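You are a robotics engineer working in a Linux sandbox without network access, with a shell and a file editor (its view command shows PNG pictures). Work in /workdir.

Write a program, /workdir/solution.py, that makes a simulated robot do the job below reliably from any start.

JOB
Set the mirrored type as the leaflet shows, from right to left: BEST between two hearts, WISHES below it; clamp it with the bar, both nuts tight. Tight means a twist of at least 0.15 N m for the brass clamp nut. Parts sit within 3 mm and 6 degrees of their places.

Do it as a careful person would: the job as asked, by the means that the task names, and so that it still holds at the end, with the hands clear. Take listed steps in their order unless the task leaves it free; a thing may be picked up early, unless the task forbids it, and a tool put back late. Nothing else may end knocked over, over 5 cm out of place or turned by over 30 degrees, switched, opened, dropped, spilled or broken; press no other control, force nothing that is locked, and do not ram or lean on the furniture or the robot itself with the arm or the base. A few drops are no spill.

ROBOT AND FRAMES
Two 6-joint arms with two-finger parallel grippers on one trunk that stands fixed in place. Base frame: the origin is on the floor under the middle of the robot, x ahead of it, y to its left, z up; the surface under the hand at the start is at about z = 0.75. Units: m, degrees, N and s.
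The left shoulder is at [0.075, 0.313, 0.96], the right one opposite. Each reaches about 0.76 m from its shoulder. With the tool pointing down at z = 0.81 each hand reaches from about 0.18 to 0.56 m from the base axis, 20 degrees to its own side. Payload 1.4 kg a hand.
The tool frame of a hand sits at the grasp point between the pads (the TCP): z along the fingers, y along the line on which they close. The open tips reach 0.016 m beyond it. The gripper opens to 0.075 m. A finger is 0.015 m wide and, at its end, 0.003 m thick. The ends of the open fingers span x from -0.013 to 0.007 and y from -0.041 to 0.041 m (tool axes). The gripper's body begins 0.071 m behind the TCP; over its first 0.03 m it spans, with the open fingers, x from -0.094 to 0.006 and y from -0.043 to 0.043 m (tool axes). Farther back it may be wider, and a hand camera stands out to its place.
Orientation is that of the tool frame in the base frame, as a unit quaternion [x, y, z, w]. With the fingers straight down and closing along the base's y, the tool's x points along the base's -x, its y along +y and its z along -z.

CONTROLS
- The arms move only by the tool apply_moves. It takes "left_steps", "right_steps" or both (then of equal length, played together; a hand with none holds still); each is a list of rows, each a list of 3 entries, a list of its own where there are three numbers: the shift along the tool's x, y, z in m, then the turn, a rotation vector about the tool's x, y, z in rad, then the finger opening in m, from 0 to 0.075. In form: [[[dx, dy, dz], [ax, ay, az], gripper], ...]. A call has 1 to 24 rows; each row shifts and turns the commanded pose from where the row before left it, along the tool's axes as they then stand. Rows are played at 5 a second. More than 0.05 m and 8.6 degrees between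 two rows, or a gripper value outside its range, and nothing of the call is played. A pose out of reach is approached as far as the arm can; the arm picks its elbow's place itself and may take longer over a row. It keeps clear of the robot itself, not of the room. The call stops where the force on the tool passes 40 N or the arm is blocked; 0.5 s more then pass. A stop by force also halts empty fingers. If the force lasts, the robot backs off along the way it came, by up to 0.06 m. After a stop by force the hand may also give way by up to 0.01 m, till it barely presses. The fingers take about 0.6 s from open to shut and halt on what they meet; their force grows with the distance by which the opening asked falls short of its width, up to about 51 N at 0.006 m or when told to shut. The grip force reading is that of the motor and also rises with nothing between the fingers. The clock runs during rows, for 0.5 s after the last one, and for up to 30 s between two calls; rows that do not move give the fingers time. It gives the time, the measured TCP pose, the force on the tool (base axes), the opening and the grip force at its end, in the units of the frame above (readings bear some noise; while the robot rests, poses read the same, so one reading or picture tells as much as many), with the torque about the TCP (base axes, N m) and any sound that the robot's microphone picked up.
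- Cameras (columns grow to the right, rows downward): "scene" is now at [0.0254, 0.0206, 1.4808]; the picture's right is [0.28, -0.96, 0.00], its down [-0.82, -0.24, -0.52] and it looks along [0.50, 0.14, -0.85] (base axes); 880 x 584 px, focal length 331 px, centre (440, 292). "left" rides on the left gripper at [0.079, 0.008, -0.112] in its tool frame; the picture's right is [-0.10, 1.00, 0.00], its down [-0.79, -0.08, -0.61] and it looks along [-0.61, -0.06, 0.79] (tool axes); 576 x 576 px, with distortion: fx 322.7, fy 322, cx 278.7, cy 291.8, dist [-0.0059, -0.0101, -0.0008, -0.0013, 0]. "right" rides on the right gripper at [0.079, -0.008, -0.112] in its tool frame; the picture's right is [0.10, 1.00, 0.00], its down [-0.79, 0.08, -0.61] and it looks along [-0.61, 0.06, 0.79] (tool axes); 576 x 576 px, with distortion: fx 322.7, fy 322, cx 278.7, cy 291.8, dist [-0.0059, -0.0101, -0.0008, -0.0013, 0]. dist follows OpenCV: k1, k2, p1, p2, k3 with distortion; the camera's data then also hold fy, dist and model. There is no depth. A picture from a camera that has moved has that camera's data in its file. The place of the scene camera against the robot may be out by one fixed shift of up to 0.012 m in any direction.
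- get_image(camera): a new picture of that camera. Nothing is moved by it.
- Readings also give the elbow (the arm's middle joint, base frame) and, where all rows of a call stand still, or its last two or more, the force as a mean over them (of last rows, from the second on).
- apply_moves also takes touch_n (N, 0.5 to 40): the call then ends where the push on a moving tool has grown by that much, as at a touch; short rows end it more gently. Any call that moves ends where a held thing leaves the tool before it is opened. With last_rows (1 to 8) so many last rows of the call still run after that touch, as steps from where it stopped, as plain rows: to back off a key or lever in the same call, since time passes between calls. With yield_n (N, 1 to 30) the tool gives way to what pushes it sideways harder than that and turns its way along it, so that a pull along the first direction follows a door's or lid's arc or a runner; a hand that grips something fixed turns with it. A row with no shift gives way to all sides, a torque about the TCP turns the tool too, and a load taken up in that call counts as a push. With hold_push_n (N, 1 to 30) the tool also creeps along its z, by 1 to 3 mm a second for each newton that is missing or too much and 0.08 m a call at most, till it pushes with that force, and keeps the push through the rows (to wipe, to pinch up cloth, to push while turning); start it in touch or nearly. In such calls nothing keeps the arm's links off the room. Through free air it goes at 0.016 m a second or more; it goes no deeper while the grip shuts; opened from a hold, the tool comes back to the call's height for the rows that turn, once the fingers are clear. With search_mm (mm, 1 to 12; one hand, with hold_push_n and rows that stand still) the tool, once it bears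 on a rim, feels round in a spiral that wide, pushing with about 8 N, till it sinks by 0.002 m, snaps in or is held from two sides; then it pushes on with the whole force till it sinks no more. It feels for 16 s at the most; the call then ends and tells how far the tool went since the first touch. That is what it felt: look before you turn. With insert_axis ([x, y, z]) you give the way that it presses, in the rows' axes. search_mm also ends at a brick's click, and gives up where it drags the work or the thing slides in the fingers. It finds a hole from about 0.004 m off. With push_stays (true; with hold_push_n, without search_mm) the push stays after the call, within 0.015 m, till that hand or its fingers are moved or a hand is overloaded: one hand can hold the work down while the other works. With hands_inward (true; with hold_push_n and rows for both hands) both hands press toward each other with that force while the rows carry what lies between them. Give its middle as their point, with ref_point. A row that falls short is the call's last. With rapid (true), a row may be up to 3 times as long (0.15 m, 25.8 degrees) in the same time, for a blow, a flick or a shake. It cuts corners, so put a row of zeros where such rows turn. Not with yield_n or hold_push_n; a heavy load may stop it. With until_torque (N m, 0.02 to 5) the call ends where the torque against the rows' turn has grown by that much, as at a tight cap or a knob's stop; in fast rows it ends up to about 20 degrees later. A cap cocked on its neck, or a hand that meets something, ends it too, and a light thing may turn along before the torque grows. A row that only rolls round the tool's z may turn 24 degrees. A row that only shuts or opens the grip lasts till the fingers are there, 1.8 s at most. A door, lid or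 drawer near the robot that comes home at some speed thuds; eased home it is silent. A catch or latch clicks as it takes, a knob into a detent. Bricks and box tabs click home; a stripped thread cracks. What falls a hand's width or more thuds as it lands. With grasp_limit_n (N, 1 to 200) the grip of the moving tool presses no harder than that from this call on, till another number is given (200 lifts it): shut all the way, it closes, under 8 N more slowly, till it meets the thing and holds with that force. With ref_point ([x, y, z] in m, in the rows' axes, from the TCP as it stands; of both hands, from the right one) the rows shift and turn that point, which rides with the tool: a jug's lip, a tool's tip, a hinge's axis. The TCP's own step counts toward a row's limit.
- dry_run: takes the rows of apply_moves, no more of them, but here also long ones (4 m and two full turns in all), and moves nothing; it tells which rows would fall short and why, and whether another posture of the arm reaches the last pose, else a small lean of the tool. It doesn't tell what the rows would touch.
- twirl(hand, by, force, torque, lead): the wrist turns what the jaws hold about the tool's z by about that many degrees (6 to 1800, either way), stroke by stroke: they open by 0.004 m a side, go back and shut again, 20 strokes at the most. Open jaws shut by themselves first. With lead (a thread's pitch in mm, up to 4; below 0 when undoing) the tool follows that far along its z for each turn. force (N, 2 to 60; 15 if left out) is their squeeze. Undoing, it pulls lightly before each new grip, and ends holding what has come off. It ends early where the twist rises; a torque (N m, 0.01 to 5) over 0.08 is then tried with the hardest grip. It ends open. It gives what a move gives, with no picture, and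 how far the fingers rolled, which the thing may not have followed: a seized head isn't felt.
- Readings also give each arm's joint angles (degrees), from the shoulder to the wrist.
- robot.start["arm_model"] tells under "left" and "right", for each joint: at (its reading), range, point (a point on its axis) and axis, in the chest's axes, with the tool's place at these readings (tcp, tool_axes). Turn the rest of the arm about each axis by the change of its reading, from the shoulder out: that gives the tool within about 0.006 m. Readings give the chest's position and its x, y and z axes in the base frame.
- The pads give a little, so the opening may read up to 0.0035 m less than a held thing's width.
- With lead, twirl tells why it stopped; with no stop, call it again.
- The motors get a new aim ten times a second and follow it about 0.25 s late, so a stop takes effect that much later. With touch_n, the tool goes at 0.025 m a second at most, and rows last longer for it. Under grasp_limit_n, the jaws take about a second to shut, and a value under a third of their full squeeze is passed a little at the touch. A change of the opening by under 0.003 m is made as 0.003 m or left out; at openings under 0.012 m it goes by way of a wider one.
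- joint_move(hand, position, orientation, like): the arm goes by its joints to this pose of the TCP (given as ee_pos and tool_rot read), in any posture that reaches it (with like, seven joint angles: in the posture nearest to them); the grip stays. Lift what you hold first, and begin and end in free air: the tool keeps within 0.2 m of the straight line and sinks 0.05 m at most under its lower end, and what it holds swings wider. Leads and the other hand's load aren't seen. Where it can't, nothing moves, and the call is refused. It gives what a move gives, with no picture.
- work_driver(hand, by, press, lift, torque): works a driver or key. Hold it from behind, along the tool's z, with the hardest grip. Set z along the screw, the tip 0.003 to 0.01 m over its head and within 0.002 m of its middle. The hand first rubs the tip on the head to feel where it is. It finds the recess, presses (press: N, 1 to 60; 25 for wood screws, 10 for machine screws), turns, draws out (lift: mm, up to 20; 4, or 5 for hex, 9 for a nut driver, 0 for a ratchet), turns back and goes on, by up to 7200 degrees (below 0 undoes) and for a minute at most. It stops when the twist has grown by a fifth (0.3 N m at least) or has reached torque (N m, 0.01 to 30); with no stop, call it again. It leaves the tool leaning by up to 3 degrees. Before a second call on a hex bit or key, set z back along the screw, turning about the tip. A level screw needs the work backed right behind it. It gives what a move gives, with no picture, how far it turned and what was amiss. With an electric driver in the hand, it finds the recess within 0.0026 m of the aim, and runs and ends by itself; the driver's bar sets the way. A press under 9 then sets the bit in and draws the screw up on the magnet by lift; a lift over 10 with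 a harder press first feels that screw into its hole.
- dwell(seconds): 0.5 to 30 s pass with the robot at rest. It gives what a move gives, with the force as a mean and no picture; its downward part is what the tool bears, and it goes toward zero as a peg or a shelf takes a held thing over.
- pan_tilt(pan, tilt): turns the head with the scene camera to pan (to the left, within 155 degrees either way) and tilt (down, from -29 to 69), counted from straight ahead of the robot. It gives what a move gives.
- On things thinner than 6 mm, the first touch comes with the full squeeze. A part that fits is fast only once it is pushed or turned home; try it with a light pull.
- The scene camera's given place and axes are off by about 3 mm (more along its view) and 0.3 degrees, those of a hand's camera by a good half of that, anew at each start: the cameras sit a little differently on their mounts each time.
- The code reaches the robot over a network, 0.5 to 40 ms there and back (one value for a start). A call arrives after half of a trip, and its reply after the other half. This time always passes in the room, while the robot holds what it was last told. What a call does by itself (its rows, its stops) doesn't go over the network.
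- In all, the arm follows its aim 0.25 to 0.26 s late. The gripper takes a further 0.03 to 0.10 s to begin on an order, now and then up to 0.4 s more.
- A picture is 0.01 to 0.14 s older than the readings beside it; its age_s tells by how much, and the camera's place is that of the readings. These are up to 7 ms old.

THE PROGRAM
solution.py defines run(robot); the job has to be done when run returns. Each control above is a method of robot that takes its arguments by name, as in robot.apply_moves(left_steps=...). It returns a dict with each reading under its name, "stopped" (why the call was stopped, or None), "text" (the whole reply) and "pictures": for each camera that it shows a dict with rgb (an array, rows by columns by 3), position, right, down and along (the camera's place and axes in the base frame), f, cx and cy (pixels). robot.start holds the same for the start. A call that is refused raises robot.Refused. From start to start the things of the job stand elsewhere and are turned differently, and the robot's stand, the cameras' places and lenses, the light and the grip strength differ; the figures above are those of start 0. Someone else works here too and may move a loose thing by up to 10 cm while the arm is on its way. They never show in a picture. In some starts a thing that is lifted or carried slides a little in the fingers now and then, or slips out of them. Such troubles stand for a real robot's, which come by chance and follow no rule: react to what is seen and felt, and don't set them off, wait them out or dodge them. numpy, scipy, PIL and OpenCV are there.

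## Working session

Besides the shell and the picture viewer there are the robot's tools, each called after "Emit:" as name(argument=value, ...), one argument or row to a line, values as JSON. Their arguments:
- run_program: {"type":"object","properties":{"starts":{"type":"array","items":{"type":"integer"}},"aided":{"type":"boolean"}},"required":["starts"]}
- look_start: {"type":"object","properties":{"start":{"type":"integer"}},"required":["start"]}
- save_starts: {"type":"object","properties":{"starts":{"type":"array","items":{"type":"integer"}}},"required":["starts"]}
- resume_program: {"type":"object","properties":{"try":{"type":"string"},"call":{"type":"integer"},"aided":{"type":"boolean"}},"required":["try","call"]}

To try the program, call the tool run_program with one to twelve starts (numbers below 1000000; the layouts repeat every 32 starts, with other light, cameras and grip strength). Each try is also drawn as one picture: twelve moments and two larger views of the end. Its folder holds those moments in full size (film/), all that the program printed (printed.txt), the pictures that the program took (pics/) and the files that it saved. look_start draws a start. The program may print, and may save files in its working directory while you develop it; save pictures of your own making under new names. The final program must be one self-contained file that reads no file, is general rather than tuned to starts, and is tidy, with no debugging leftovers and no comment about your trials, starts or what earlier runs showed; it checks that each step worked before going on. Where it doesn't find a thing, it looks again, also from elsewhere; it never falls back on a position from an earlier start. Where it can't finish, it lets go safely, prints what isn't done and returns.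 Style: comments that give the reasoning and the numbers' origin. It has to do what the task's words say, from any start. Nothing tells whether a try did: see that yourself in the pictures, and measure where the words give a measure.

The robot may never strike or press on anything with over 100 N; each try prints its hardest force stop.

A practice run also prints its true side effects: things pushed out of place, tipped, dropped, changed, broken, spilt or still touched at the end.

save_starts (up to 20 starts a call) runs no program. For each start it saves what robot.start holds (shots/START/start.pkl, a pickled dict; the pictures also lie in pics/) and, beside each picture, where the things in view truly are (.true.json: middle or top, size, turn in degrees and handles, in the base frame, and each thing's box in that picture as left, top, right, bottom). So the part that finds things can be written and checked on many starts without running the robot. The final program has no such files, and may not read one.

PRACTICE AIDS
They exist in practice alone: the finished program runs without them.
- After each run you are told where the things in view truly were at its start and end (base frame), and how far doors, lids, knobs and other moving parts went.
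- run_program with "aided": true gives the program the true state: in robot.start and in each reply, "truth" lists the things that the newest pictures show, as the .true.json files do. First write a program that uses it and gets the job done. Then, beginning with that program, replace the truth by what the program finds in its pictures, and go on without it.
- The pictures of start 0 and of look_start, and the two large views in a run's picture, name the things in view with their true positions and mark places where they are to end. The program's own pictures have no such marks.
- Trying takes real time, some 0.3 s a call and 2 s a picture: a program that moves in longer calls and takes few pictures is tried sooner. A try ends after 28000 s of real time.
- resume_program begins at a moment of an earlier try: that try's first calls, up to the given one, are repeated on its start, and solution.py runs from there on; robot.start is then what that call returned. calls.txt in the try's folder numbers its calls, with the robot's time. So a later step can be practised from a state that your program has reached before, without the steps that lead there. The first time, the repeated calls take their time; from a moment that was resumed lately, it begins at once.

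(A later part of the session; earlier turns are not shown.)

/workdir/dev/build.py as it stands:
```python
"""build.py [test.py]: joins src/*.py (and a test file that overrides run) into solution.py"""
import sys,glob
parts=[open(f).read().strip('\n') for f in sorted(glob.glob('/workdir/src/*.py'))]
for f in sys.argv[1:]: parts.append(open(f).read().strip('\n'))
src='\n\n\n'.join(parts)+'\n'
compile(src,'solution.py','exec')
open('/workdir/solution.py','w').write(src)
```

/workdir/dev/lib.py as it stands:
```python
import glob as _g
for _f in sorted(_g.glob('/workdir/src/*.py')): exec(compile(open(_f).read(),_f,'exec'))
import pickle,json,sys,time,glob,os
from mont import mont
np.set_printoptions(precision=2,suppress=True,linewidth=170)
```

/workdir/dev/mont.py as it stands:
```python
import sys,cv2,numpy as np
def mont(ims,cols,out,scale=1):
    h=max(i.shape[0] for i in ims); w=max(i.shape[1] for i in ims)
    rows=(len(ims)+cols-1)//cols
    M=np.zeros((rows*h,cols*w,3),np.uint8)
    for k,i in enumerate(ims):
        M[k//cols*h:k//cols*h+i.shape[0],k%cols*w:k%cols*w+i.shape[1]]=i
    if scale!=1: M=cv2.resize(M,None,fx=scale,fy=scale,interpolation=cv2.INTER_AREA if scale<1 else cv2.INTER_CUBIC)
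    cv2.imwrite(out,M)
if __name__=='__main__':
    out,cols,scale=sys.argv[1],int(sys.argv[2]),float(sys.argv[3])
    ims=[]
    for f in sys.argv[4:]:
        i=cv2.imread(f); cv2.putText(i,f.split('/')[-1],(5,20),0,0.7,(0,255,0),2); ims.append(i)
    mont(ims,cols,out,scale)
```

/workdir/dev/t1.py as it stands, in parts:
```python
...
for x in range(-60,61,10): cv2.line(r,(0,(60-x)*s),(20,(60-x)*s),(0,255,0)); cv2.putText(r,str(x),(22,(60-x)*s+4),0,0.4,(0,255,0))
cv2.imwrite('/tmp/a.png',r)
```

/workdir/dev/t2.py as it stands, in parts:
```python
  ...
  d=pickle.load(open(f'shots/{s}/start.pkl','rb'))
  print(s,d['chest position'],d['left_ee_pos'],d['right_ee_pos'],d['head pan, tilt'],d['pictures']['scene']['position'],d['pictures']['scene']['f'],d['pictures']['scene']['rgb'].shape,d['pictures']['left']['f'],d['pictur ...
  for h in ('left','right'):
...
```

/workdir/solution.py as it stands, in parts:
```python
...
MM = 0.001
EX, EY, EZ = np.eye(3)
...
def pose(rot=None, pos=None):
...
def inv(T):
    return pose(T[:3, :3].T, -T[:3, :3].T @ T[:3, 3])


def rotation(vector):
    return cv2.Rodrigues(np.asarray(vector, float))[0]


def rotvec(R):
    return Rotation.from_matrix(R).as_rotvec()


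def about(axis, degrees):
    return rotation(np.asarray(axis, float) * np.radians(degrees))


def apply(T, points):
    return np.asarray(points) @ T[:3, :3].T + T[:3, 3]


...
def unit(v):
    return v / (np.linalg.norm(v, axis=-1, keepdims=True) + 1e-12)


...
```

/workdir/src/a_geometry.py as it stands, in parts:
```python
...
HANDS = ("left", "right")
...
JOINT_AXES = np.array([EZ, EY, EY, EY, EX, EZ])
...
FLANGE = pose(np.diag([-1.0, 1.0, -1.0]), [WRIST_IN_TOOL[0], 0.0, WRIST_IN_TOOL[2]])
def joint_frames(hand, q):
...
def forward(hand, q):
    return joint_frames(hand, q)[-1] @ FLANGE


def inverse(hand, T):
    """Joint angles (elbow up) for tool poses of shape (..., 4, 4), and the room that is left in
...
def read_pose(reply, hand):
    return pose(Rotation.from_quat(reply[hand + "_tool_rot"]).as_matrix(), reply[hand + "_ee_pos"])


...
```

```bash
cd /workdir
cat > src/c_vision.py <<'E'
# ---------------------------------------------------------------- pictures and edge fitting

class View:
    """One picture with its camera's pose; pixel (0, 0) is the middle of the top left pixel."""

    def __init__(self, picture, camera=None):
        self.rgb = np.asarray(picture["rgb"])
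        self.focal = np.array([picture["f"], picture.get("fy", picture["f"])], float)
        self.centre = np.array([picture["cx"], picture["cy"]], float) - 0.5
        self.dist = np.asarray(picture.get("dist", np.zeros(5)), float)
        u, _, vt = np.linalg.svd(np.stack([picture["right"], picture["down"], picture["along"]], 1))
        self.given = pose(u @ vt, picture["position"])
        self.camera = self.given if camera is None else camera
        self.free = np.ones(self.rgb.shape[:2], np.uint8)
        # Logarithms make steps of brightness and of colour independent of exposure and colour cast.
        log = np.log(cv2.GaussianBlur(self.rgb.astype(np.float32), (0, 0), 0.6) + 12.0)
        red, green, blue = cv2.split(log)
        self.light = 0.4 * red + 0.45 * green + 0.15 * blue
        self.warm = cv2.GaussianBlur(red - blue, (0, 0), 0.7)
        self.reddish = cv2.GaussianBlur(red - green, (0, 0), 0.7)
        self.channels = cv2.merge([self.light, self.warm, self.reddish])

    def pixels(self, local):
        """Of points in the camera's own frame."""
        xy = local[..., :2] / np.maximum(local[..., 2:], 0.01)
        x, y = xy[..., 0], xy[..., 1]
        k1, k2, p1, p2, _ = self.dist
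        r2 = np.minimum(x * x + y * y, 2.5)
        radial = 1 + k1 * r2 + k2 * r2 * r2
        bent = np.stack([x * radial + 2 * p1 * x * y + p2 * (r2 + 2 * x * x),
                         y * radial + 2 * p2 * x * y + p1 * (r2 + 2 * y * y)], -1)
        return bent * self.focal + self.centre

    def project(self, points):
        return self.pixels(apply(inv(self.camera), points))

    def on_plane(self, px, z):
        """Where the lines of sight through these pixels meet the level plane at height z."""
        px = np.asarray(px, float)
        local = np.concatenate([(px - self.centre) / self.focal, np.ones(px.shape[:-1] + (1,))], -1)
        for _ in range(2):
            local[..., :2] += (px - self.pixels(local)) / self.focal
        rays = local @ self.camera[:3, :3].T
        return self.camera[:3, 3] + rays * ((z - self.camera[2, 3]) / np.minimum(rays[..., 2:], -0.02))

    def sample(self, image, px):
        flat = np.asarray(px, np.float32).reshape(-1, px.shape[-2] if px.ndim > 2 else 1, 2)
        values = cv2.remap(image, flat, None, cv2.INTER_LINEAR, borderMode=cv2.BORDER_REPLICATE)
        return values.reshape(px.shape[:-1] + image.shape[2:])

    def sees(self, px, border=4):
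        """Which pixels lie in the picture and are not hidden by the hand."""
        h, w = self.free.shape
        x, y = np.rint(px[..., 0]).astype(int), np.rint(px[..., 1]).astype(int)
        inside = (x >= border) & (x < w - border) & (y >= border) & (y < h - border)
        return inside & (self.free[np.clip(y, 0, h - 1), np.clip(x, 0, w - 1)] > 0)


# An edge point is a row: place (3), tangent (3), kind. Seen from outside a face whose outline runs
# anticlockwise, the kind tells what lies inside the outline.
ANY, DARKER, LIGHTER, GREYER, REDDER = range(5)


def edge_points(corners, kind, step, closed=True, trim=0.0):
    corners = np.asarray(corners, float)
    out = []
    for a, b in zip(corners, np.roll(corners, -1, 0) if closed else corners[1:]):
        length = np.linalg.norm(b - a)
        count = max(1, int(round((length - 2 * trim) / step)))
        along = (trim + (np.arange(count) + 0.5) / count * (length - 2 * trim)) / length
        out.append(np.column_stack([a + along[:, None] * (b - a),
                                    np.tile(np.append((b - a) / length, kind), (count, 1))]))
    return np.concatenate(out)


def rectangle(half_x, half_y, z, x=0.0, y=0.0):
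    return np.array([[x + half_x, y + half_y, z], [x - half_x, y + half_y, z],
                     [x - half_x, y - half_y, z], [x + half_x, y - half_y, z]])


def edge_pixels(view, local_pose, edges):
    """Camera-frame points, their pixels, and the picture's normals that point into the outline."""
    local = apply(local_pose, edges[:, :3])
    px = view.pixels(local)
    tangent = unit(view.pixels(local + 0.2 * MM * edges[:, 3:6] @ local_pose[:3, :3].T) - px)
    return local, px, np.stack([tangent[:, 1], -tangent[:, 0]], 1)


def edge_strength(steps, kind):
    """How well steps of (light, warm, reddish), taken inward, fit each kind of edge."""
    light, warm, reddish = steps[..., 0], steps[..., 1], steps[..., 2]
    return np.select([kind == DARKER, kind == LIGHTER, kind == GREYER, kind == REDDER],
                     [-light, light, -0.5 * warm - 0.5 * light, reddish],
                     np.sqrt(light ** 2 + 0.7 * warm ** 2))


def find_edges(view, px, normal, kind, radius):
    """The offset along each normal of the best edge within radius pixels, and its strength."""
    offsets = np.arange(-radius - 1.0, radius + 1.01, 0.5)
    side = np.stack([-normal[:, 1], normal[:, 0]], 1)
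    line = px[:, None] + offsets[:, None] * normal[:, None]
    profile = sum(view.sample(view.channels, line + k * side[:, None]) for k in (-1, 0, 1)) / 3
    strength = edge_strength(profile[:, 2:] - profile[:, :-2], kind[:, None])
    offsets = offsets[1:-1]
    inner = strength[:, 1:-1]
    peaks = (inner >= strength[:, :-2]) & (inner >= strength[:, 2:]) & (inner > 0)
    # Beyond about 0.04 a pixel an edge is certain; of two certain ones the nearer is meant.
    merit = peaks * inner / (np.abs(inner) + 0.04) * np.exp(-0.5 * (offsets[1:-1] / radius) ** 2)
    best, rows = merit.argmax(1) + 1, np.arange(len(px))
    before, top, after = (strength[rows, best + k] for k in (-1, 0, 1))
    fraction = np.clip(0.5 * (before - after) / np.minimum(before - 2 * top + after, -1e-6), -0.5, 0.5)
    return offsets[best] + 0.5 * fraction, np.where(merit.max(1) > 0, top, 0.0)


def fit_pose(views, edges_for, start, sigma, radii, prior=None, weak=0.012):
    """Fits a model's pose to the edges in the views, with a shrinking search radius.

    edges_for gives the model's visible edge points for a camera at a place in the model's frame.
    sigma is how far the pose may leave the prior: metres along, radians about the model's axes.
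    Returns the pose, the share of the visible points that lie on an edge, and their number."""
    T, prior = start.copy(), start if prior is None else prior
    stiffness = 1.0 / np.asarray(sigma, float) ** 2
    share, count = 0.0, 0
    for radius in radii:
        found = []
        for view in views:
            local_pose = inv(view.camera) @ T
            edges = edges_for(inv(local_pose)[:3, 3])
            local, px, normal = edge_pixels(view, local_pose, edges)
            keep = view.sees(px) & (local[:, 2] > 0.03)
            if keep.any():
                offset, strength = find_edges(view, px[keep], normal[keep], edges[keep, 6], radius)
                found.append((view, edges[keep, :3], px[keep] + offset[:, None] * normal[keep], normal[keep],
                              np.clip(strength / weak - 1.0, 0.0, 1.0)))
        count = sum(len(f[1]) for f in found)
        if count < 8:
            return T, 0.0, count
        for scale in (0.6 * radius, 0.4 * radius, 0.3 * radius):
            off = inv(prior) @ T
            normal_matrix = np.diag(stiffness)
            gradient = -stiffness * np.concatenate([off[:3, 3], cv2.Rodrigues(off[:3, :3])[0].ravel()])
            good = 0.0
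            for view, points, target, normal, trust in found:
                local_pose = inv(view.camera) @ T
                local = apply(local_pose, points)
                miss = ((target - view.pixels(local)) * normal).sum(1)
                pull = normal * view.focal / local[:, 2:]
                pull = np.column_stack([pull, -(pull * local[:, :2]).sum(1) / local[:, 2]]) @ local_pose[:3, :3]
                jacobian = np.column_stack([pull, np.cross(points, pull)])
                weight = trust / (1 + (miss / max(scale, 0.6)) ** 2) ** 2 / max(scale, 1.0) ** 2
                normal_matrix = normal_matrix + (jacobian.T * weight) @ jacobian
                gradient = gradient + (jacobian.T * weight) @ miss
                good += (trust * (np.abs(miss) < 1.0)).sum()
            step = np.linalg.solve(normal_matrix, gradient)
            T = T @ pose(rotation(step[3:]), step[:3])
            share = good / count
    return T, share, count


def loose(mm, degrees):
    """The sigma of fit_pose; each argument is one number or three."""
    return np.concatenate([np.broadcast_to(mm, 3) * MM, np.radians(np.broadcast_to(degrees, 3))])


def edge_maps(view, kinds, spread):
    """For each kind, 16 maps of how well each pixel's neighbourhood fits an edge of that direction."""
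    gx, gy = (cv2.Sobel(view.channels, cv2.CV_32F, *d, scale=0.125) for d in ((1, 0), (0, 1)))
    kernel = np.ones((2 * spread + 1,) * 2, np.uint8)
    maps = {}
    for kind in kinds:
        size = np.hypot(edge_strength(gx, np.array(kind)), edge_strength(gy, np.array(kind)))
        maps[kind] = []
        for k in range(8 if kind == ANY else 16):
            turn = k * np.pi / 8
            across = edge_strength(gx * np.float32(np.cos(turn)) + gy * np.float32(np.sin(turn)), np.array(kind))
            fit = (np.maximum(across, 0) / (size + 1e-4)) ** 4 * size ** 2 / (size ** 2 + 0.02 ** 2)
            fit = cv2.blur(cv2.dilate(fit * view.free, kernel), kernel.shape)
            maps[kind].append(np.pad(fit, PAD))
        if kind == ANY:
            maps[kind] *= 2
    return maps


PAD = 120


def shift_scores(view, maps, T, edges, reach, stride):
    """The model's fit for each shift of its picture by up to reach pixels, and those shifts."""
    local, px, normal = edge_pixels(view, inv(view.camera) @ T, edges)
    reach = reach // stride * stride
    shifts = np.arange(-reach, reach + 1, stride)
    total = np.zeros((len(shifts),) * 2, np.float32)
    bins = np.rint(np.arctan2(normal[:, 1], normal[:, 0]) / (np.pi / 8)).astype(int) % 16
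    h, w = view.free.shape
    for (x, y), k, kind in zip(np.rint(px).astype(int).tolist(), bins.tolist(), edges[:, 6].astype(int).tolist()):
        if reach - PAD <= x < w + PAD - reach and reach - PAD <= y < h + PAD - reach:
            total += maps[kind][k][y + PAD - reach:y + PAD + reach + 1:stride, x + PAD - reach:x + PAD + reach + 1:stride]
    return total / len(edges), shifts


def moved_in_picture(view, T, shift):
    """The pose, turned about the camera so that its picture shifts by so many pixels."""
    local = apply(inv(view.camera), T[:3, 3])
    wanted = local / local[2] + np.append(shift / view.focal, 0.0)
    swing = pose(rotation(np.cross(unit(local), unit(wanted))))
    return view.camera @ swing @ inv(view.camera) @ T
E
cat > dev/t4.py <<'E'
from lib import *
from scipy.optimize import least_squares
def chase(g,step=0.004):
    E=[edge_points(rectangle(g[0]*MM,g[1]*MM,0),GREYER,step*1.5,trim=0.006)]
    for r in(1,-1):
        for k in range(6): E.append(edge_points(rectangle(15.75*MM,10.75*MM,0,r*22*MM,(k-2.5)*24*MM),DARKER,step,trim=0.002))
    return np.concatenate(E)
E=chase([45,125]);E2=chase([45,125],0.012)
def draw(v,T,E,col=(0,255,0),im=None,s=2):
    if im is None: im=cv2.resize(v.rgb[...,::-1],None,fx=s,fy=s,interpolation=cv2.INTER_CUBIC)
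    for p in v.project(apply(T,E[:,:3])): cv2.circle(im,tuple(np.rint((p+.5)*s-.5).astype(int).tolist()),1,col,-1)
    return im
if __name__=='__main__':
  ims=[]
  for s in (0,3,12):
    D=pickle.load(open(f'/workdir/runs/005_start{s}/log.pkl','rb'));C=pose(pos=D['C'])
    for e in D['log'][1:]:
        v=View(e['pic']); t=time.time()
        v.free[400:]=0
        maps=edge_maps(v,(DARKER,GREYER),1)
        best=(0,)
        for yaw in(-6,-3,0,3,6):
          for dz in(-0.015,0,0.015):
            T=C@pose(about(EZ,yaw),[0,0,dz])
            sc,sh=shift_scores(v,maps,T,E2,60,2);i,j=np.unravel_index(sc.argmax(),sc.shape)
            if sc[i,j]>best[0]: best=(sc[i,j],moved_in_picture(v,T,np.array([sh[j],sh[i]])))
        T,share,n=fit_pose([v],lambda c:E,best[1],loose(30,10),(8,6,4,3,2,2))
        e['T']=inv(v.camera)@T; e['share']=share;e['n']=n
        cam=C@inv(e['T'])
        if e['tag']=='free' and s==0: print(e['hand'],e['tag'],'%.2f %.2f %d'%(best[0],share,n),(cam[:3,3]-v.given[:3,3])*1000,np.degrees(rotvec(cam[:3,:3]@v.given[:3,:3].T)),round(time.time()-t,2))
        if len(ims)<2: ims.append(draw(v,T,E)[:800])
    pickle.dump(D,open(f'/workdir/runs/005_start{s}/log2.pkl','wb'))
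  mont(ims,2,'/tmp/a.png',0.7)
E
cd dev; python3 t4.py
```

```text
left free 0.72 0.77 370 [12.91  2.64 -5.32] [ 1.97  3.09 -2.66] 0.29
left free 0.89 0.86 370 [16.14  2.59  1.51] [ 2.57  3.67 -2.95] 0.3
left free 0.75 0.78 356 [13.93 10.14 -6.74] [ 1.35  3.43 -2.52] 0.21
left free 0.85 0.88 358 [20.78  4.79  2.64] [ 2.22  1.46 -2.57] 0.19
left free 0.85 0.84 365 [15.31  9.77  2.63] [ 3.83  3.62 -2.85] 0.19
left free 0.62 0.80 350 [ 5.96 14.56 -1.59] [ 4.32  3.92 -2.35] 0.18
left free 0.59 0.75 370 [ 4.54 12.96 -8.85] [ 4.77  3.2  -2.38] 0.19
left free 0.88 0.85 370 [17.2   6.81  0.51] [ 3.42  4.23 -2.62] 0.19
left free 0.76 0.78 370 [ 9.1   9.79 -0.15] [ 2.92  4.27 -2.85] 0.19
left free 0.73 0.85 362 [11.58  9.65 -2.91] [ 3.92  2.83 -2.33] 0.19
left free 0.75 0.81 370 [10.08 11.2   1.53] [ 4.11  3.35 -2.26] 0.2
left free 0.79 0.80 370 [13.25  4.87 -4.74] [ 3.15  3.31 -2.76] 0.2
left free 0.68 0.74 370 [ 6.59 11.21 -7.04] [ 3.98  2.85 -2.33] 0.2
left free 0.75 0.80 370 [ 8.88 10.96 -3.18] [ 4.37  3.22 -2.1 ] 0.19
left free 0.73 0.64 351 [21.7   3.59 -4.16] [ 3.24  5.09 -2.75] 0.2
left free 0.76 0.75 370 [ 8.63 11.99 -4.76] [ 3.97  3.48 -2.55] 0.19
left free 0.87 0.83 370 [18.1   8.42  2.79] [ 3.27  4.33 -2.53] 0.19
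left free 0.56 0.80 354 [ 5.77 16.17 -4.32] [ 4.69  3.7  -2.19] 0.19
left free 0.82 0.89 370 [ 5.46  9.03 -1.46] [ 3.45  3.28 -2.54] 0.2
left free 0.74 0.78 370 [ 6.17  8.56 -2.7 ] [ 2.92  3.17 -2.82] 0.2
left free 0.86 0.80 370 [9.47 5.97 2.09] [ 2.3   3.13 -2.65] 0.2
left free 0.75 0.90 370 [10.24 11.95 -3.84] [ 3.85  2.57 -2.09] 0.2
right free 0.83 0.62 370 [ -1.32  -3.34 -12.33] [ 1.03 -1.76  2.19] 0.18
right free 0.80 0.58 370 [ -2.29  -0.81 -14.99] [ 1.06 -2.57  2.06] 0.18
right free 0.80 0.57 370 [ -2.46  -1.4  -13.71] [ 0.61 -2.53  2.21] 0.18
right free 0.77 0.65 352 [ 1.64  2.37 -8.62] [ 0.85 -1.21  1.5 ] 0.18
right free 0.84 0.69 370 [ -1.51  -2.45 -11.36] [ 0.61 -1.16  1.83] 0.19
right free 0.82 0.61 370 [ 7.18  0.26 -7.78] [0.96 0.68 1.93] 0.17
right free 0.82 0.62 370 [ -0.25  -2.66 -13.45] [ 0.77 -1.78  2.27] 0.18
right free 0.70 0.61 328 [ 0.39  2.92 -9.56] [-0.43 -1.4   1.42] 0.19
right free 0.74 0.56 370 [ -0.79   2.4  -11.69] [ 0.17 -3.02  1.94] 0.18
right free 0.83 0.70 370 [ -3.57  -3.06 -12.1 ] [ 0.84 -1.86  2.1 ] 0.19
right free 0.80 0.65 355 [ 0.37  2.13 -8.15] [ 0.97 -2.19  1.35] 0.18
right free 0.72 0.52 370 [ 1.72  2.85 -8.19] [ 0.94 -1.15  1.16] 0.18
right free 0.74 0.56 370 [  4.76   2.25 -10.36] [1.25 0.37 1.53] 0.18
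right free 0.83 0.63 370 [  0.47  -4.46 -12.16] [ 0.4  -1.46  2.66] 0.19
right free 0.70 0.48 357 [ 3.69  4.19 -1.56] [ 0.2  -1.55  2.  ] 0.18
right free 0.82 0.64 370 [ 1.46 -1.66 -6.98] [ 0.35 -1.93  1.71] 0.23
right free 0.77 0.58 370 [  0.64  -1.23 -13.14] [ 0.4  -2.3   2.45] 0.18
right free 0.84 0.60 370 [ -1.9   -2.3  -15.99] [ 1.23 -2.7   2.26] 0.18
right free 0.81 0.58 370 [ -2.16  -1.31 -14.23] [ 0.82 -2.92  2.21] 0.18
right free 0.67 0.49 330 [ 3.8   3.81 -5.3 ] [-0.   -1.2   1.96] 0.24
right free 0.79 0.62 370 [  0.35  -2.03 -14.57] [ 0.56 -2.6   2.42] 0.18
right free 0.80 0.67 357 [ -0.73  -0.91 -10.15] [-0.01 -1.12  1.68] 0.18
```

View /tmp/a.png

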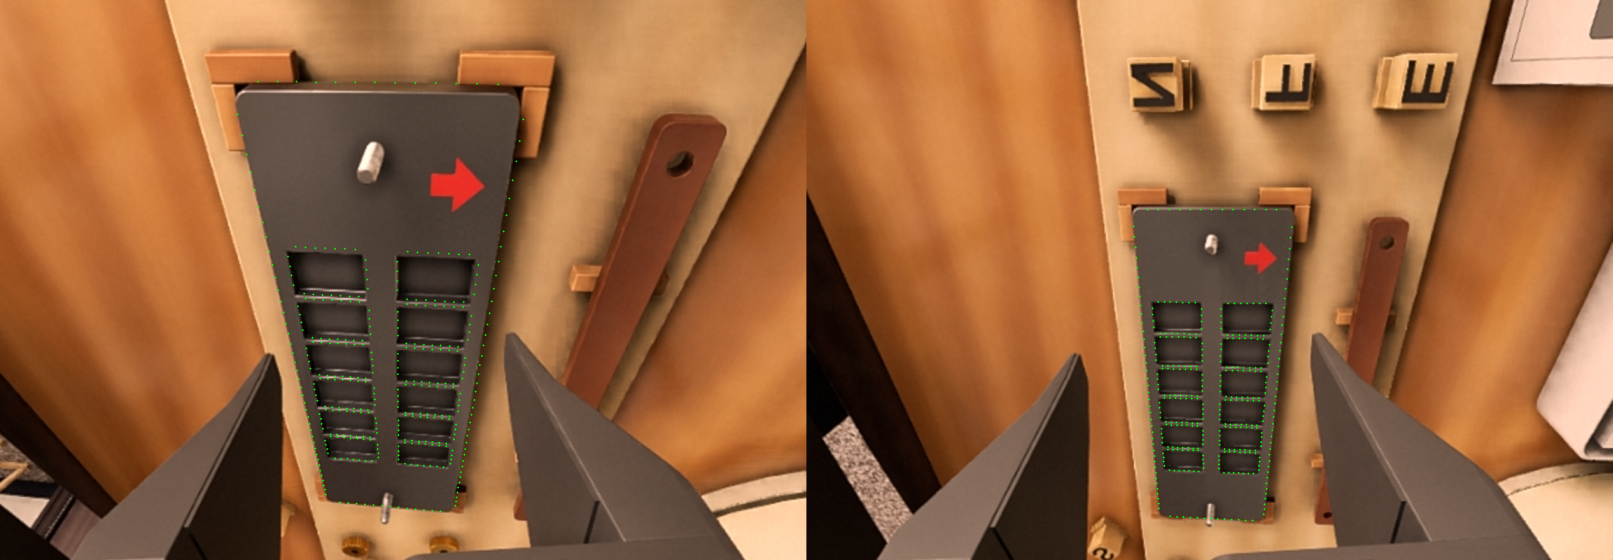

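```bash
cd /workdir && cat > dev/t5.py <<'E'
from lib import *
from t4 import draw
G=dict(hx=45,hy=125,th=6.5,px=15.75,py=10.75,row=22,ax0=18,ax1=26.5,ax2=36,ay=98,aw=3.7,aW=8.8)
def model(c,G=G,step=0.004,groups=False):
    g={k:v*MM for k,v in G.items()};E=[];names=[]
    R=rectangle(g['hx'],g['hy'],0)
    for i in range(4):
        a,b=R[i],R[(i+1)%4];out=np.cross(unit(b-a),EZ)
        low=(c-a)@out>0
        e=edge_points([a-EZ*g['th']*low,b-EZ*g['th']*low],GREYER,step,False,0.026 if low or i%2==0 else 0.026)
        E.append(e);names+=[('low' if low else 'top')+'yx'[i%2]]*len(e)
    for r in(1,-1):
        for k in range(6):
            R=rectangle(g['px'],g['py'],0,r*g['row'],(k-2.5)*24*MM)
            for i in range(4):
                a,b=R[i],R[(i+1)%4];out=np.cross(unit(b-a),EZ)
                s=unit(c-a)@out
                if s>-0.05 or groups:
                    e=edge_points([a,b],DARKER,step,False,0.002);E.append(e)
                    names+=[('near' if s>0.3 else 'mid' if s>-0.05 else 'far')+'yx'[i%2]+('' if i%2==0 else 'o' if out[0]*r>0 else 'i')]*len(e)
    A=np.array([[g['ax0'],-g['aw']],[g['ax1'],-g['aw']],[g['ax1'],-g['aW']],[g['ax2'],0],[g['ax1'],g['aW']],[g['ax1'],g['aw']],[g['ax0'],g['aw']]])+[0,g['ay']]
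    for i in range(7):
        e=edge_points([np.append(A[i],0),np.append(A[(i+1)%7],0)],REDDER,0.002,False,0.001);E.append(e);names+=['arrow%d'%i]*len(e)
    return (np.concatenate(E),names) if groups else np.concatenate(E)
if __name__=='__main__':
  for kv in sys.argv[1:]:
    k,x=kv.split('=');G[k]=float(x)
  res={};acc=0;wa=0;S=8
  X,Y=np.meshgrid(np.arange(60,-60,-1/S),np.arange(140,40,-1/S),indexing='ij');P=np.stack([X,Y,0*X],-1)*MM
  for s in (0,3,12):
    D=pickle.load(open(f'/workdir/runs/005_start{s}/log2.pkl','rb'));C=pose(pos=D['C'])
    for e in D['log'][1:]:
        v=View(e['pic']);v.free[400:]=0
        T,share,n=fit_pose([v],model,v.camera@e['T'],loose(30,10),(6,4,3,2,2))
        e['T']=inv(v.camera)@T; e['share']=share;e['n']=n
        if e['tag']!='free':continue
        E,names=model(inv(e['T'])[:3,3],groups=True)
        local,px,nm=edge_pixels(v,e['T'],E);k=v.sees(px)
        off,st=find_edges(v,px,nm,E[:,6],3)
        inn=np.cross(EZ,E[:,3:6]);gain=((v.pixels(apply(e['T'],E[:,:3]+inn*MM))-px)*nm).sum(1)
        for i in np.nonzero(k&(st>0.02))[0]: res.setdefault(names[i],[]).append(off[i]/gain[i])
        uv=v.project(apply(T,P));w=v.sees(uv)[...,None]
        if e['hand']=='left':acc=acc+w*v.sample(v.rgb,uv).astype(float);wa=wa+w
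    pickle.dump(D,open(f'/workdir/runs/005_start{s}/log2.pkl','wb'))
  print('; '.join('%s %d %.2f(%.2f)'%(k,len(res[k]),np.median(res[k]),np.median(np.abs(res[k]-np.median(res[k])))) for k in sorted(res)))
  r=(acc/np.maximum(wa,1)).astype(np.uint8)[...,::-1].copy()
  for y in range(40,141,10): cv2.line(r,((140-y)*S,0),((140-y)*S,20),(0,255,0)); cv2.putText(r,str(y),((140-y)*S-10,35),0,0.4,(0,255,0))
  for x in range(-60,61,10): cv2.line(r,(0,(60-x)*S),(20,(60-x)*S),(0,255,0)); cv2.putText(r,str(x),(22,(60-x)*S+4),0,0.4,(0,255,0))
  cv2.imwrite('/tmp/a.png',r)
E
cd dev; python3 t5.py;  python3 t5.py
```

```text
arrow0 364 0.12(0.40); arrow1 245 -0.11(0.53); arrow2 594 -0.72(0.48); arrow3 572 -0.98(0.69); arrow4 182 -0.34(0.52); arrow5 361 -0.31(0.40); arrow6 367 0.52(0.51); farxi 2641 1.38(0.33); farxo 3293 1.38(0.38); fary 10846 1.34(0.38); lowx 1503 -0.02(0.53); lowy 232 0.10(0.34); midxi 1060 0.03(0.39); midxo 802 0.02(0.22); midy 4138 0.14(0.20); nearxi 2289 0.20(0.26); nearxo 1755 -0.04(0.14); neary 6824 0.02(0.17); topx 7269 0.05(0.19); topy 1749 0.28(0.51)
arrow0 363 0.11(0.41); arrow1 244 -0.13(0.54); arrow2 593 -0.74(0.50); arrow3 573 -0.96(0.67); arrow4 179 -0.31(0.49); arrow5 362 -0.27(0.40); arrow6 367 0.52(0.52); farxi 2612 1.35(0.35); farxo 3303 1.37(0.37); fary 10854 1.34(0.38); lowx 1610 0.00(0.31); lowy 244 0.06(0.28); midxi 1063 0.02(0.39); midxo 802 0.02(0.24); midy 4131 0.13(0.20); nearxi 2289 0.22(0.27); nearxo 1697 -0.04(0.14); neary 6825 0.01(0.17); topx 7267 0.05(0.19); topy 1748 0.28(0.50)
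```

View /tmp/a.png

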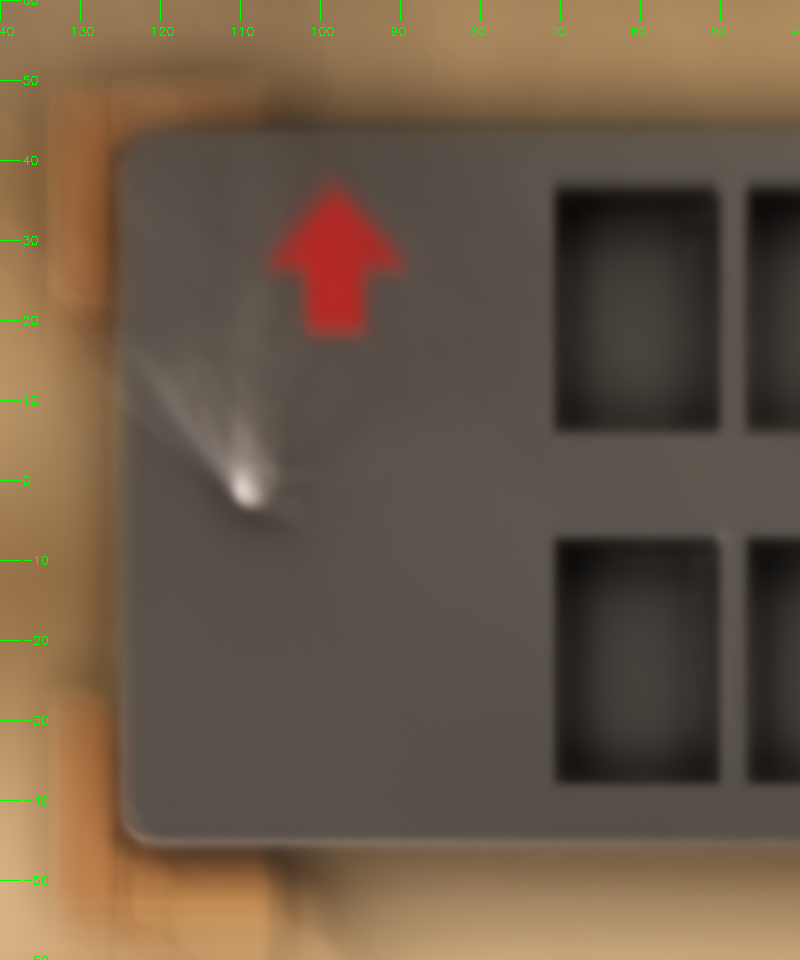

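```bash
cd /workdir && cat > dev/t6.py <<'E'
from lib import *
import t5
from t5 import model,G
from t4 import draw
for kv in sys.argv[1:]:
    k,x=kv.split('=');G[k]=float(x)
data=[]
for s in (0,3,12):
    D=pickle.load(open(f'/workdir/runs/005_start{s}/log2.pkl','rb'))
    for e in D['log'][1:]:
        if e['tag']!='free':continue
        v=View(e['pic']);v.free[400:]=0
        T,share,n=fit_pose([v],model,v.camera@e['T'],loose(30,10),(4,3,2,2));L=inv(v.camera)@T
        E,names=model(inv(L)[:3,3],groups=True)
        local,px,nm=edge_pixels(v,L,E)
        off,st=find_edges(v,px,nm,E[:,6],3);k=v.sees(px)&(st>0.02)
        inn=np.cross(EZ,E[:,3:6]);gain=((v.pixels(apply(L,E[:,:3]+inn*MM))-px)*nm).sum(1)
        J=np.stack([((v.pixels(apply(L@pose(rotation(d[3:]),d[:3]),E[:,:3]))-px)*nm).sum(1) for d in np.eye(6)*1e-4],1)
        data.append((off[k],gain[k],J[k],np.array(names)[k],e['hand']))
names=sorted({n for d in data for n in d[3]}-{'topx','topy'})
for hands in(('left',),('right',),HANDS):
  dd=[d for d in data if d[4] in hands]
  W=[np.where(np.char.startswith(d[3],'far'),0.05,1.0) for d in dd]
  for it in range(8):
    H=np.eye(len(names))*1e-3;b=0;S=[]
    for (off,gain,J,nn,_),w in zip(dd,W):
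        A=(nn[:,None]==np.array(names))*gain[:,None]
        Pj=np.linalg.solve((J.T*w)@J+1e-9*np.eye(6),J.T*w);A2=A-J@(Pj@A);o2=off-J@(Pj@off)
        H=H+(A2.T*w)@A2;b=b+(A2.T*w)@o2;S.append((A2,o2))
    x=np.linalg.solve(H,b);R=[o-A@x for A,o in S];W=[np.where(np.char.startswith(d[3],'far'),0.05,1.0)/(1+(r/0.5)**2)**2 for r,d in zip(R,dd)]
  R=np.concatenate(R);nn=np.concatenate([d[3] for d in dd])
  print(hands,'; '.join('%s %.2f(%.2fpx)'%(n,v,np.median(np.abs(R[nn==n]))) for n,v in zip(names+['topx','topy'],list(x)+[0,0])))
E
cd dev; python3 t6.py
```

```text
('left',) arrow0 0.14(0.49px); arrow1 0.10(0.30px); arrow2 -0.99(0.27px); arrow3 -0.76(0.82px); arrow4 0.15(0.25px); arrow5 0.17(0.81px); arrow6 0.87(0.30px); farxi 1.02(0.32px); farxo 1.12(0.28px); fary 0.52(0.28px); lowx 0.22(0.66px); lowy 0.40(0.27px); midxi 0.42(0.30px); midxo 0.23(0.27px); midy 0.57(0.22px); nearxi 0.33(0.23px); nearxo 0.06(0.18px); neary 0.67(0.20px); topx 0.00(0.18px); topy 0.00(0.25px)
('right',) arrow0 0.64(0.35px); arrow1 0.64(0.39px); arrow2 -0.79(0.44px); arrow3 -1.37(0.23px); arrow4 0.37(0.64px); arrow5 -1.08(0.35px); arrow6 0.98(0.55px); farxi 0.96(0.45px); farxo 1.31(0.33px); fary 0.86(0.47px); lowx -0.94(0.25px); lowy 1.04(0.58px); midxi -0.26(0.37px); midxo 0.00(0.33px); midy 0.53(0.22px); nearxi 0.72(0.25px); nearxo 0.73(0.21px); neary 0.54(0.15px); topx 0.00(0.17px); topy 0.00(0.33px)
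('left', 'right') arrow0 0.27(0.46px); arrow1 0.24(0.41px); arrow2 -0.90(0.37px); arrow3 -1.20(0.49px); arrow4 0.20(0.37px); arrow5 -0.31(0.60px); arrow6 0.91(0.43px); farxi 1.03(0.38px); farxo 1.23(0.30px); fary 0.66(0.38px); lowx -0.18(0.50px); lowy 0.42(0.42px); midxi 0.19(0.46px); midxo 0.21(0.38px); midy 0.54(0.22px); nearxi 0.46(0.25px); nearxo 0.28(0.20px); neary 0.59(0.16px); topx 0.00(0.18px); topy 0.00(0.32px)
```

```bash
cd /workdir && python3 - <<'E'
s=open('src/c_vision.py').read()
s=s.replace('''        log = np.log(cv2.GaussianBlur(self.rgb.astype(np.float32), (0, 0), 0.6) + 12.0)
        red, green, blue = cv2.split(log)
        self.light = 0.4 * red + 0.45 * green + 0.15 * blue
        self.warm = cv2.GaussianBlur(red - blue, (0, 0), 0.7)
        self.reddish = cv2.GaussianBlur(red - green, (0, 0), 0.7)
        self.channels = cv2.merge([self.light, self.warm, self.reddish])
''','''        self.smooth = cv2.GaussianBlur(self.rgb.astype(np.float32), (0, 0), 0.6) + 12.0
        self.channels = np.log(self.smooth) @ MIX
        self.light, self.warm, self.reddish = cv2.split(self.channels)
''')
s=s.replace('''class View:''','''MIX = np.array([[0.4, 1, 1], [0.45, 0, -1], [0.15, -1, 0]], np.float32)   # RGB to light, warm, reddish


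class View:''')
s=s.replace('''    profile = sum(view.sample(view.channels, line + k * side[:, None]) for k in (-1, 0, 1)) / 3
''','''    profile = sum(view.sample(view.smooth, line + k * side[:, None]) for k in (-1, 0, 1))
    # A ratio to the mean, as the logarithm would draw a blurred edge toward its dark side.
    profile = (profile / profile.mean(1, keepdims=True)) @ MIX
''')
open('src/c_vision.py','w').write(s)
E
cd dev; A="px=15.4 py=10.4 ax0=19 ax1=26.7 aW=9.5 ax2=38"; python3 t5.py $A >/dev/null; python3 t5.py $A > /dev/null; python3 t6.py $A
```

```text
('left',) arrow0 0.11(0.22px); arrow1 0.24(0.26px); arrow2 0.04(0.31px); arrow3 0.15(0.40px); arrow4 0.24(0.25px); arrow5 0.21(0.22px); arrow6 0.19(0.19px); farxi 0.13(0.27px); farxo 0.15(0.23px); fary -0.01(0.20px); lowx -1.46(0.16px); lowy 0.41(0.33px); midxi -0.00(0.21px); midxo -0.15(0.23px); midy 0.02(0.15px); nearxi 0.01(0.20px); nearxo 0.07(0.15px); neary 0.10(0.15px); topx 0.00(0.14px); topy 0.00(0.19px)
('right',) arrow0 0.40(0.19px); arrow1 0.28(0.22px); arrow2 0.11(0.28px); arrow3 -0.40(0.22px); arrow4 0.10(0.29px); arrow5 -0.65(0.29px); arrow6 0.20(0.31px); farxi 0.19(0.41px); farxo 0.51(0.43px); fary 0.07(0.28px); lowx -1.51(0.16px); lowy -0.38(0.78px); midxi 0.17(0.64px); midxo 0.17(0.81px); midy 0.01(0.17px); nearxi 0.19(0.16px); nearxo 0.28(0.12px); neary 0.03(0.13px); topx 0.00(0.17px); topy 0.00(0.29px)
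('left', 'right') arrow0 0.22(0.21px); arrow1 0.26(0.25px); arrow2 0.09(0.30px); arrow3 -0.06(0.33px); arrow4 0.19(0.27px); arrow5 0.03(0.32px); arrow6 0.22(0.26px); farxi 0.15(0.32px); farxo 0.27(0.32px); fary 0.03(0.24px); lowx -1.48(0.15px); lowy 0.02(0.65px); midxi -0.02(0.39px); midxo -0.16(0.38px); midy 0.01(0.17px); nearxi 0.10(0.20px); nearxo 0.18(0.13px); neary 0.06(0.14px); topx 0.00(0.16px); topy 0.00(0.24px)
```

```bash
cd /workdir/dev && sed -i 's/if s>-0.05 or groups:/if True:/' t5.py; for th in 8 10; do A="px=15.33 py=10.35 ax0=19.2 ax1=26.9 aW=9.5 ax2=38 aw=3.6 th=$th"; python3 t5.py $A >/dev/null; python3 t6.py $A | tail -1; done
```

```text
('left', 'right') arrow0 0.08(0.21px); arrow1 0.11(0.25px); arrow2 0.08(0.26px); arrow3 0.03(0.30px); arrow4 0.07(0.28px); arrow5 -0.03(0.29px); arrow6 0.09(0.24px); farxi -0.02(0.31px); farxo 0.16(0.30px); fary -0.04(0.25px); lowx -1.11(0.14px); lowy 0.31(0.45px); midxi -0.01(0.23px); midxo -0.21(0.34px); midy -0.04(0.17px); nearxi 0.11(0.23px); nearxo 0.28(0.21px); neary 0.03(0.14px); topx 0.00(0.16px); topy 0.00(0.25px)
('left', 'right') arrow0 0.05(0.23px); arrow1 0.13(0.23px); arrow2 0.10(0.25px); arrow3 0.03(0.29px); arrow4 0.08(0.30px); arrow5 -0.00(0.31px); arrow6 0.09(0.21px); farxi -0.00(0.30px); farxo 0.16(0.31px); fary -0.01(0.24px); lowx -0.44(0.11px); lowy 0.46(0.50px); midxi -0.02(0.21px); midxo -0.08(0.25px); midy -0.05(0.16px); nearxi 0.04(0.21px); nearxo 0.18(0.25px); neary 0.00(0.14px); topx 0.00(0.16px); topy 0.00(0.25px)
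```

```bash
cd /workdir/dev && sed -i "s/^G=dict.*/G=dict(hx=45,hy=125,th=8,px=15.3,py=10.35,row=22,ax0=19.25,ax1=27,ax2=38,ay=98,aw=3.55,aW=9.5)/; s/        E.append(e);names+=\[('low'/        if not low: E.append(e);names+=[('low'/" t5.py && python3 t5.py >/dev/null; cat > t7.py <<'E'
from lib import *
from scipy.optimize import least_squares
def se(x): return pose(rotation(x[3:]),x[:3])
def torque(h,q):
    F=joint_frames(h,q);T=F[-1]@FLANGE
    m=[(2,apply(F[1],[0,0,0.13]),1.5),(3,apply(F[2],[0.12,0,0.05]),1.0),(4,F[3][:3,3],0.45),(5,F[4][:3,3],0.4),(6,apply(T,[-0.035,0,-0.11]),0.9)]
    return np.array([sum((np.cross(p-F[j][:3,3],-EZ*9.8*w)@(F[j][:3,:3]@JOINT_AXES[j])) for k,p,w in m if k>j) for j in range(6)])
for s in (0,3,12):
  D=pickle.load(open(f'/workdir/runs/005_start{s}/log2.pkl','rb'));C=pose(pos=D['C']+[0,0,0.002])
  for h in HANDS:
    L=[e for e in D['log'] if e['hand']==h and e['share']>0.5]
    V=[View(e['pic']).given for e in L]
    X=np.array([inv(read_pose(e['reply'],h))@v for e,v in zip(L,V)]);X=pose(Rotation.from_matrix(X[:,:3,:3]).mean().as_matrix(),X[:,:3,3].mean(0))
    Q=[inverse(h,v@inv(X))[0] for v in V];TQ=[torque(h,q) for q in Q]
    free=np.array([e['tag']=='free' for e in L])
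    for mode in (0,1):
      def res(x,full=False):
        out=[]
        for e,q,tq in zip(L,Q,TQ):
            cam=forward(h,q+x[:6]+x[12:18]*tq*mode)@X@se(x[6:12])
            got=cam@e['T']   # chase as seen
            p=apply(inv(got),apply(cam@inv(X),[0,0,0.04]))
            out.append(np.concatenate([(apply(got,p)-apply(C,p))*1000,np.degrees(rotvec(got[:3,:3]))]))
        out=np.array(out)
        if full: return out
        return np.concatenate([(out[free]*[1,1,1,3,3,3]).ravel(),x[:6]/0.1,x[6:9]/0.001,x[9:12]/0.003,x[12:]/0.05])
      x=least_squares(res,np.zeros(18),loss='soft_l1').x;r=res(x,True)
      print(s,h,mode,'off',np.degrees(x[:6]),'cam',x[6:9]*1000,'k',np.degrees(x[12:]),'\n      rms',np.sqrt((r[free]**2).mean(0)),'same pose sd',r[~free].std(0),len(L))
    if s==3: print(r[~free][:17])
E
python3 t7.py
```

```text
0 left 0 off [ 1.19  3.58 -4.1   4.88  0.13 -4.19] cam [1.03 2.91 0.24] k [0. 0. 0. 0. 0. 0.] 
      rms [2.85 2.56 3.14 0.34 0.37 0.18] same pose sd [0.48 1.35 0.31 0.14 0.09 0.1 ] 52
0 left 1 off [ 1.2   6.35 -5.39  4.93  0.04 -4.19] cam [0.9  2.04 0.  ] k [ 0.   -0.23  0.15  0.66 -3.41 -0.03] 
      rms [2.37 1.84 1.96 0.65 0.54 0.18] same pose sd [0.51 1.36 0.32 0.14 0.09 0.1 ] 52
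0 right 0 off [ 0.34 -0.33  1.68 -2.61 -0.28  1.4 ] cam [ 1.17 -0.25  1.84] k [0. 0. 0. 0. 0. 0.] 
      rms [0.78 1.14 1.46 0.24 0.13 0.2 ] same pose sd [0.6  0.69 0.45 0.1  0.08 0.08] 54
0 right 1 off [ 0.34 -0.92  0.71 -2.56 -0.3   1.39] cam [ 1.21 -0.26  2.17] k [ 0.    0.04  0.2  -0.34  0.48  0.34] 
      rms [0.68 1.01 1.43 0.26 0.12 0.19] same pose sd [0.59 0.69 0.46 0.1  0.08 0.08] 54
3 left 0 off [-0.53 -1.28  2.55 -3.44  0.44  0.61] cam [-0.25 -0.65 -3.  ] k [0. 0. 0. 0. 0. 0.] 
      rms [1.2  1.53 1.81 0.21 0.33 0.17] same pose sd [0.48 0.84 0.26 0.04 0.05 0.09] 54
3 left 1 off [-0.54 -3.26  3.47 -3.29  0.53  0.62] cam [-0.4  -1.51 -1.43] k [ 0.    0.14 -0.11 -0.09  2.64  1.4 ] 
      rms [0.94 1.12 1.23 0.33 0.29 0.18] same pose sd [0.48 0.84 0.24 0.04 0.05 0.09] 54
[[ 0.88  0.77 -0.51  0.22 -0.02  0.07]
 [-0.35 -1.59  0.    0.26 -0.08 -0.2 ]
 [ 1.09  0.88 -1.45  0.34  0.09  0.1 ]
 [-0.37 -1.3  -0.84  0.29 -0.03 -0.11]
 [ 1.01  0.71 -0.03  0.22 -0.03  0.07]
 [ 0.82  0.73 -0.87  0.32  0.04  0.08]
 [ 1.02  0.62 -0.34  0.25 -0.07  0.08]
 [ 0.77  0.7  -0.51  0.24  0.    0.06]
 [ 0.78  0.52 -0.67  0.25 -0.01  0.06]
 [ 0.81  0.82 -0.52  0.35  0.02  0.06]
 [ 0.97  0.81 -0.48  0.29  0.02  0.07]
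 [ 0.96  0.78 -0.49  0.28  0.04  0.08]
 [ 1.03  0.66 -0.58  0.24  0.09  0.07]
 [ 0.91  0.58 -0.5   0.27  0.05  0.06]
 [ 0.83  0.78 -0.34  0.25 -0.03  0.09]
 [ 0.55  0.45 -0.43  0.24  0.02  0.02]
 [ 0.51  0.41 -0.48  0.23 -0.01  0.03]]
3 right 0 off [ 0.37 -0.89  2.16 -2.92  0.02  3.41] cam [ 1.32 -0.25  1.01] k [0. 0. 0. 0. 0. 0.] 
      rms [0.75 1.28 1.06 0.23 0.21 0.19] same pose sd [0.82 2.33 2.99 0.81 0.32 0.44] 52
3 right 1 off [ 0.37 -1.61  3.29 -2.81  0.01  3.42] cam [ 1.15 -0.07  1.22] k [-0.    0.04 -0.14 -0.86  0.46  0.78] 
      rms [0.51 1.14 0.99 0.28 0.19 0.18] same pose sd [0.8  2.34 2.99 0.81 0.32 0.44] 52
[[-0.13  1.86  1.77 -0.01  0.24  0.14]
 [-1.58  7.19 -9.61  2.63 -0.61 -1.35]
 [ 0.94 -0.15  1.08  0.07  0.41  0.01]
 [-0.45  1.22  0.06 -0.11  0.65  0.2 ]
 [-0.43  1.3   0.09 -0.01  0.47  0.21]
 [-0.3   1.    0.94 -0.04  0.5   0.16]
 [-0.21  0.78  0.5  -0.15  0.5   0.16]
 [-0.18  0.74  0.66 -0.14  0.49  0.14]
 [ 0.3   0.75  0.42 -0.02  0.57  0.15]
 [ 0.31  0.46  0.26 -0.1   0.53  0.12]
 [ 0.38  0.45  0.32 -0.11  0.49  0.08]
 [ 0.36  0.45  0.32 -0.11  0.55  0.09]
 [-0.13  0.86  0.61 -0.09  0.47  0.09]
 [-0.15  0.88  0.74 -0.05  0.48  0.14]
 [-0.38  1.21  0.33 -0.08  0.46  0.17]
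 [-0.56  1.51  0.66 -0.    0.54  0.2 ]
 [-0.69  1.38  0.61 -0.06  0.44  0.14]]
12 left 0 off [ 1.31  2.73 -2.22  2.84 -0.47 -0.34] cam [0.96 2.47 1.33] k [0. 0. 0. 0. 0. 0.] 
      rms [1.71 1.87 2.11 0.24 0.23 0.28] same pose sd [0.52 0.76 0.42 0.06 0.09 0.08] 54
12 left 1 off [ 1.33  4.54 -5.88  2.93 -0.62 -0.37] cam [1.02 1.76 1.16] k [-0.   -0.15  0.57  0.77 -2.31  0.28] 
      rms [0.73 1.33 0.82 0.46 0.3  0.27] same pose sd [0.53 0.77 0.46 0.06 0.09 0.08] 54
12 right 0 off [ 1.42 -1.44  2.84 -3.27 -2.85 -2.28] cam [ 0.22 -1.9  -2.11] k [0. 0. 0. 0. 0. 0.] 
      rms [1.08 1.47 1.37 0.22 0.19 0.22] same pose sd [0.62 0.66 0.26 0.05 0.06 0.08] 54
12 right 1 off [ 1.41 -3.06  2.13 -3.   -2.84 -2.29] cam [ 0.36 -3.3  -0.44] k [ 0.    0.11  0.15 -0.21  2.22  0.54] 
      rms [0.74 1.16 1.04 0.28 0.16 0.21] same pose sd [0.62 0.65 0.26 0.05 0.06 0.08] 54
```

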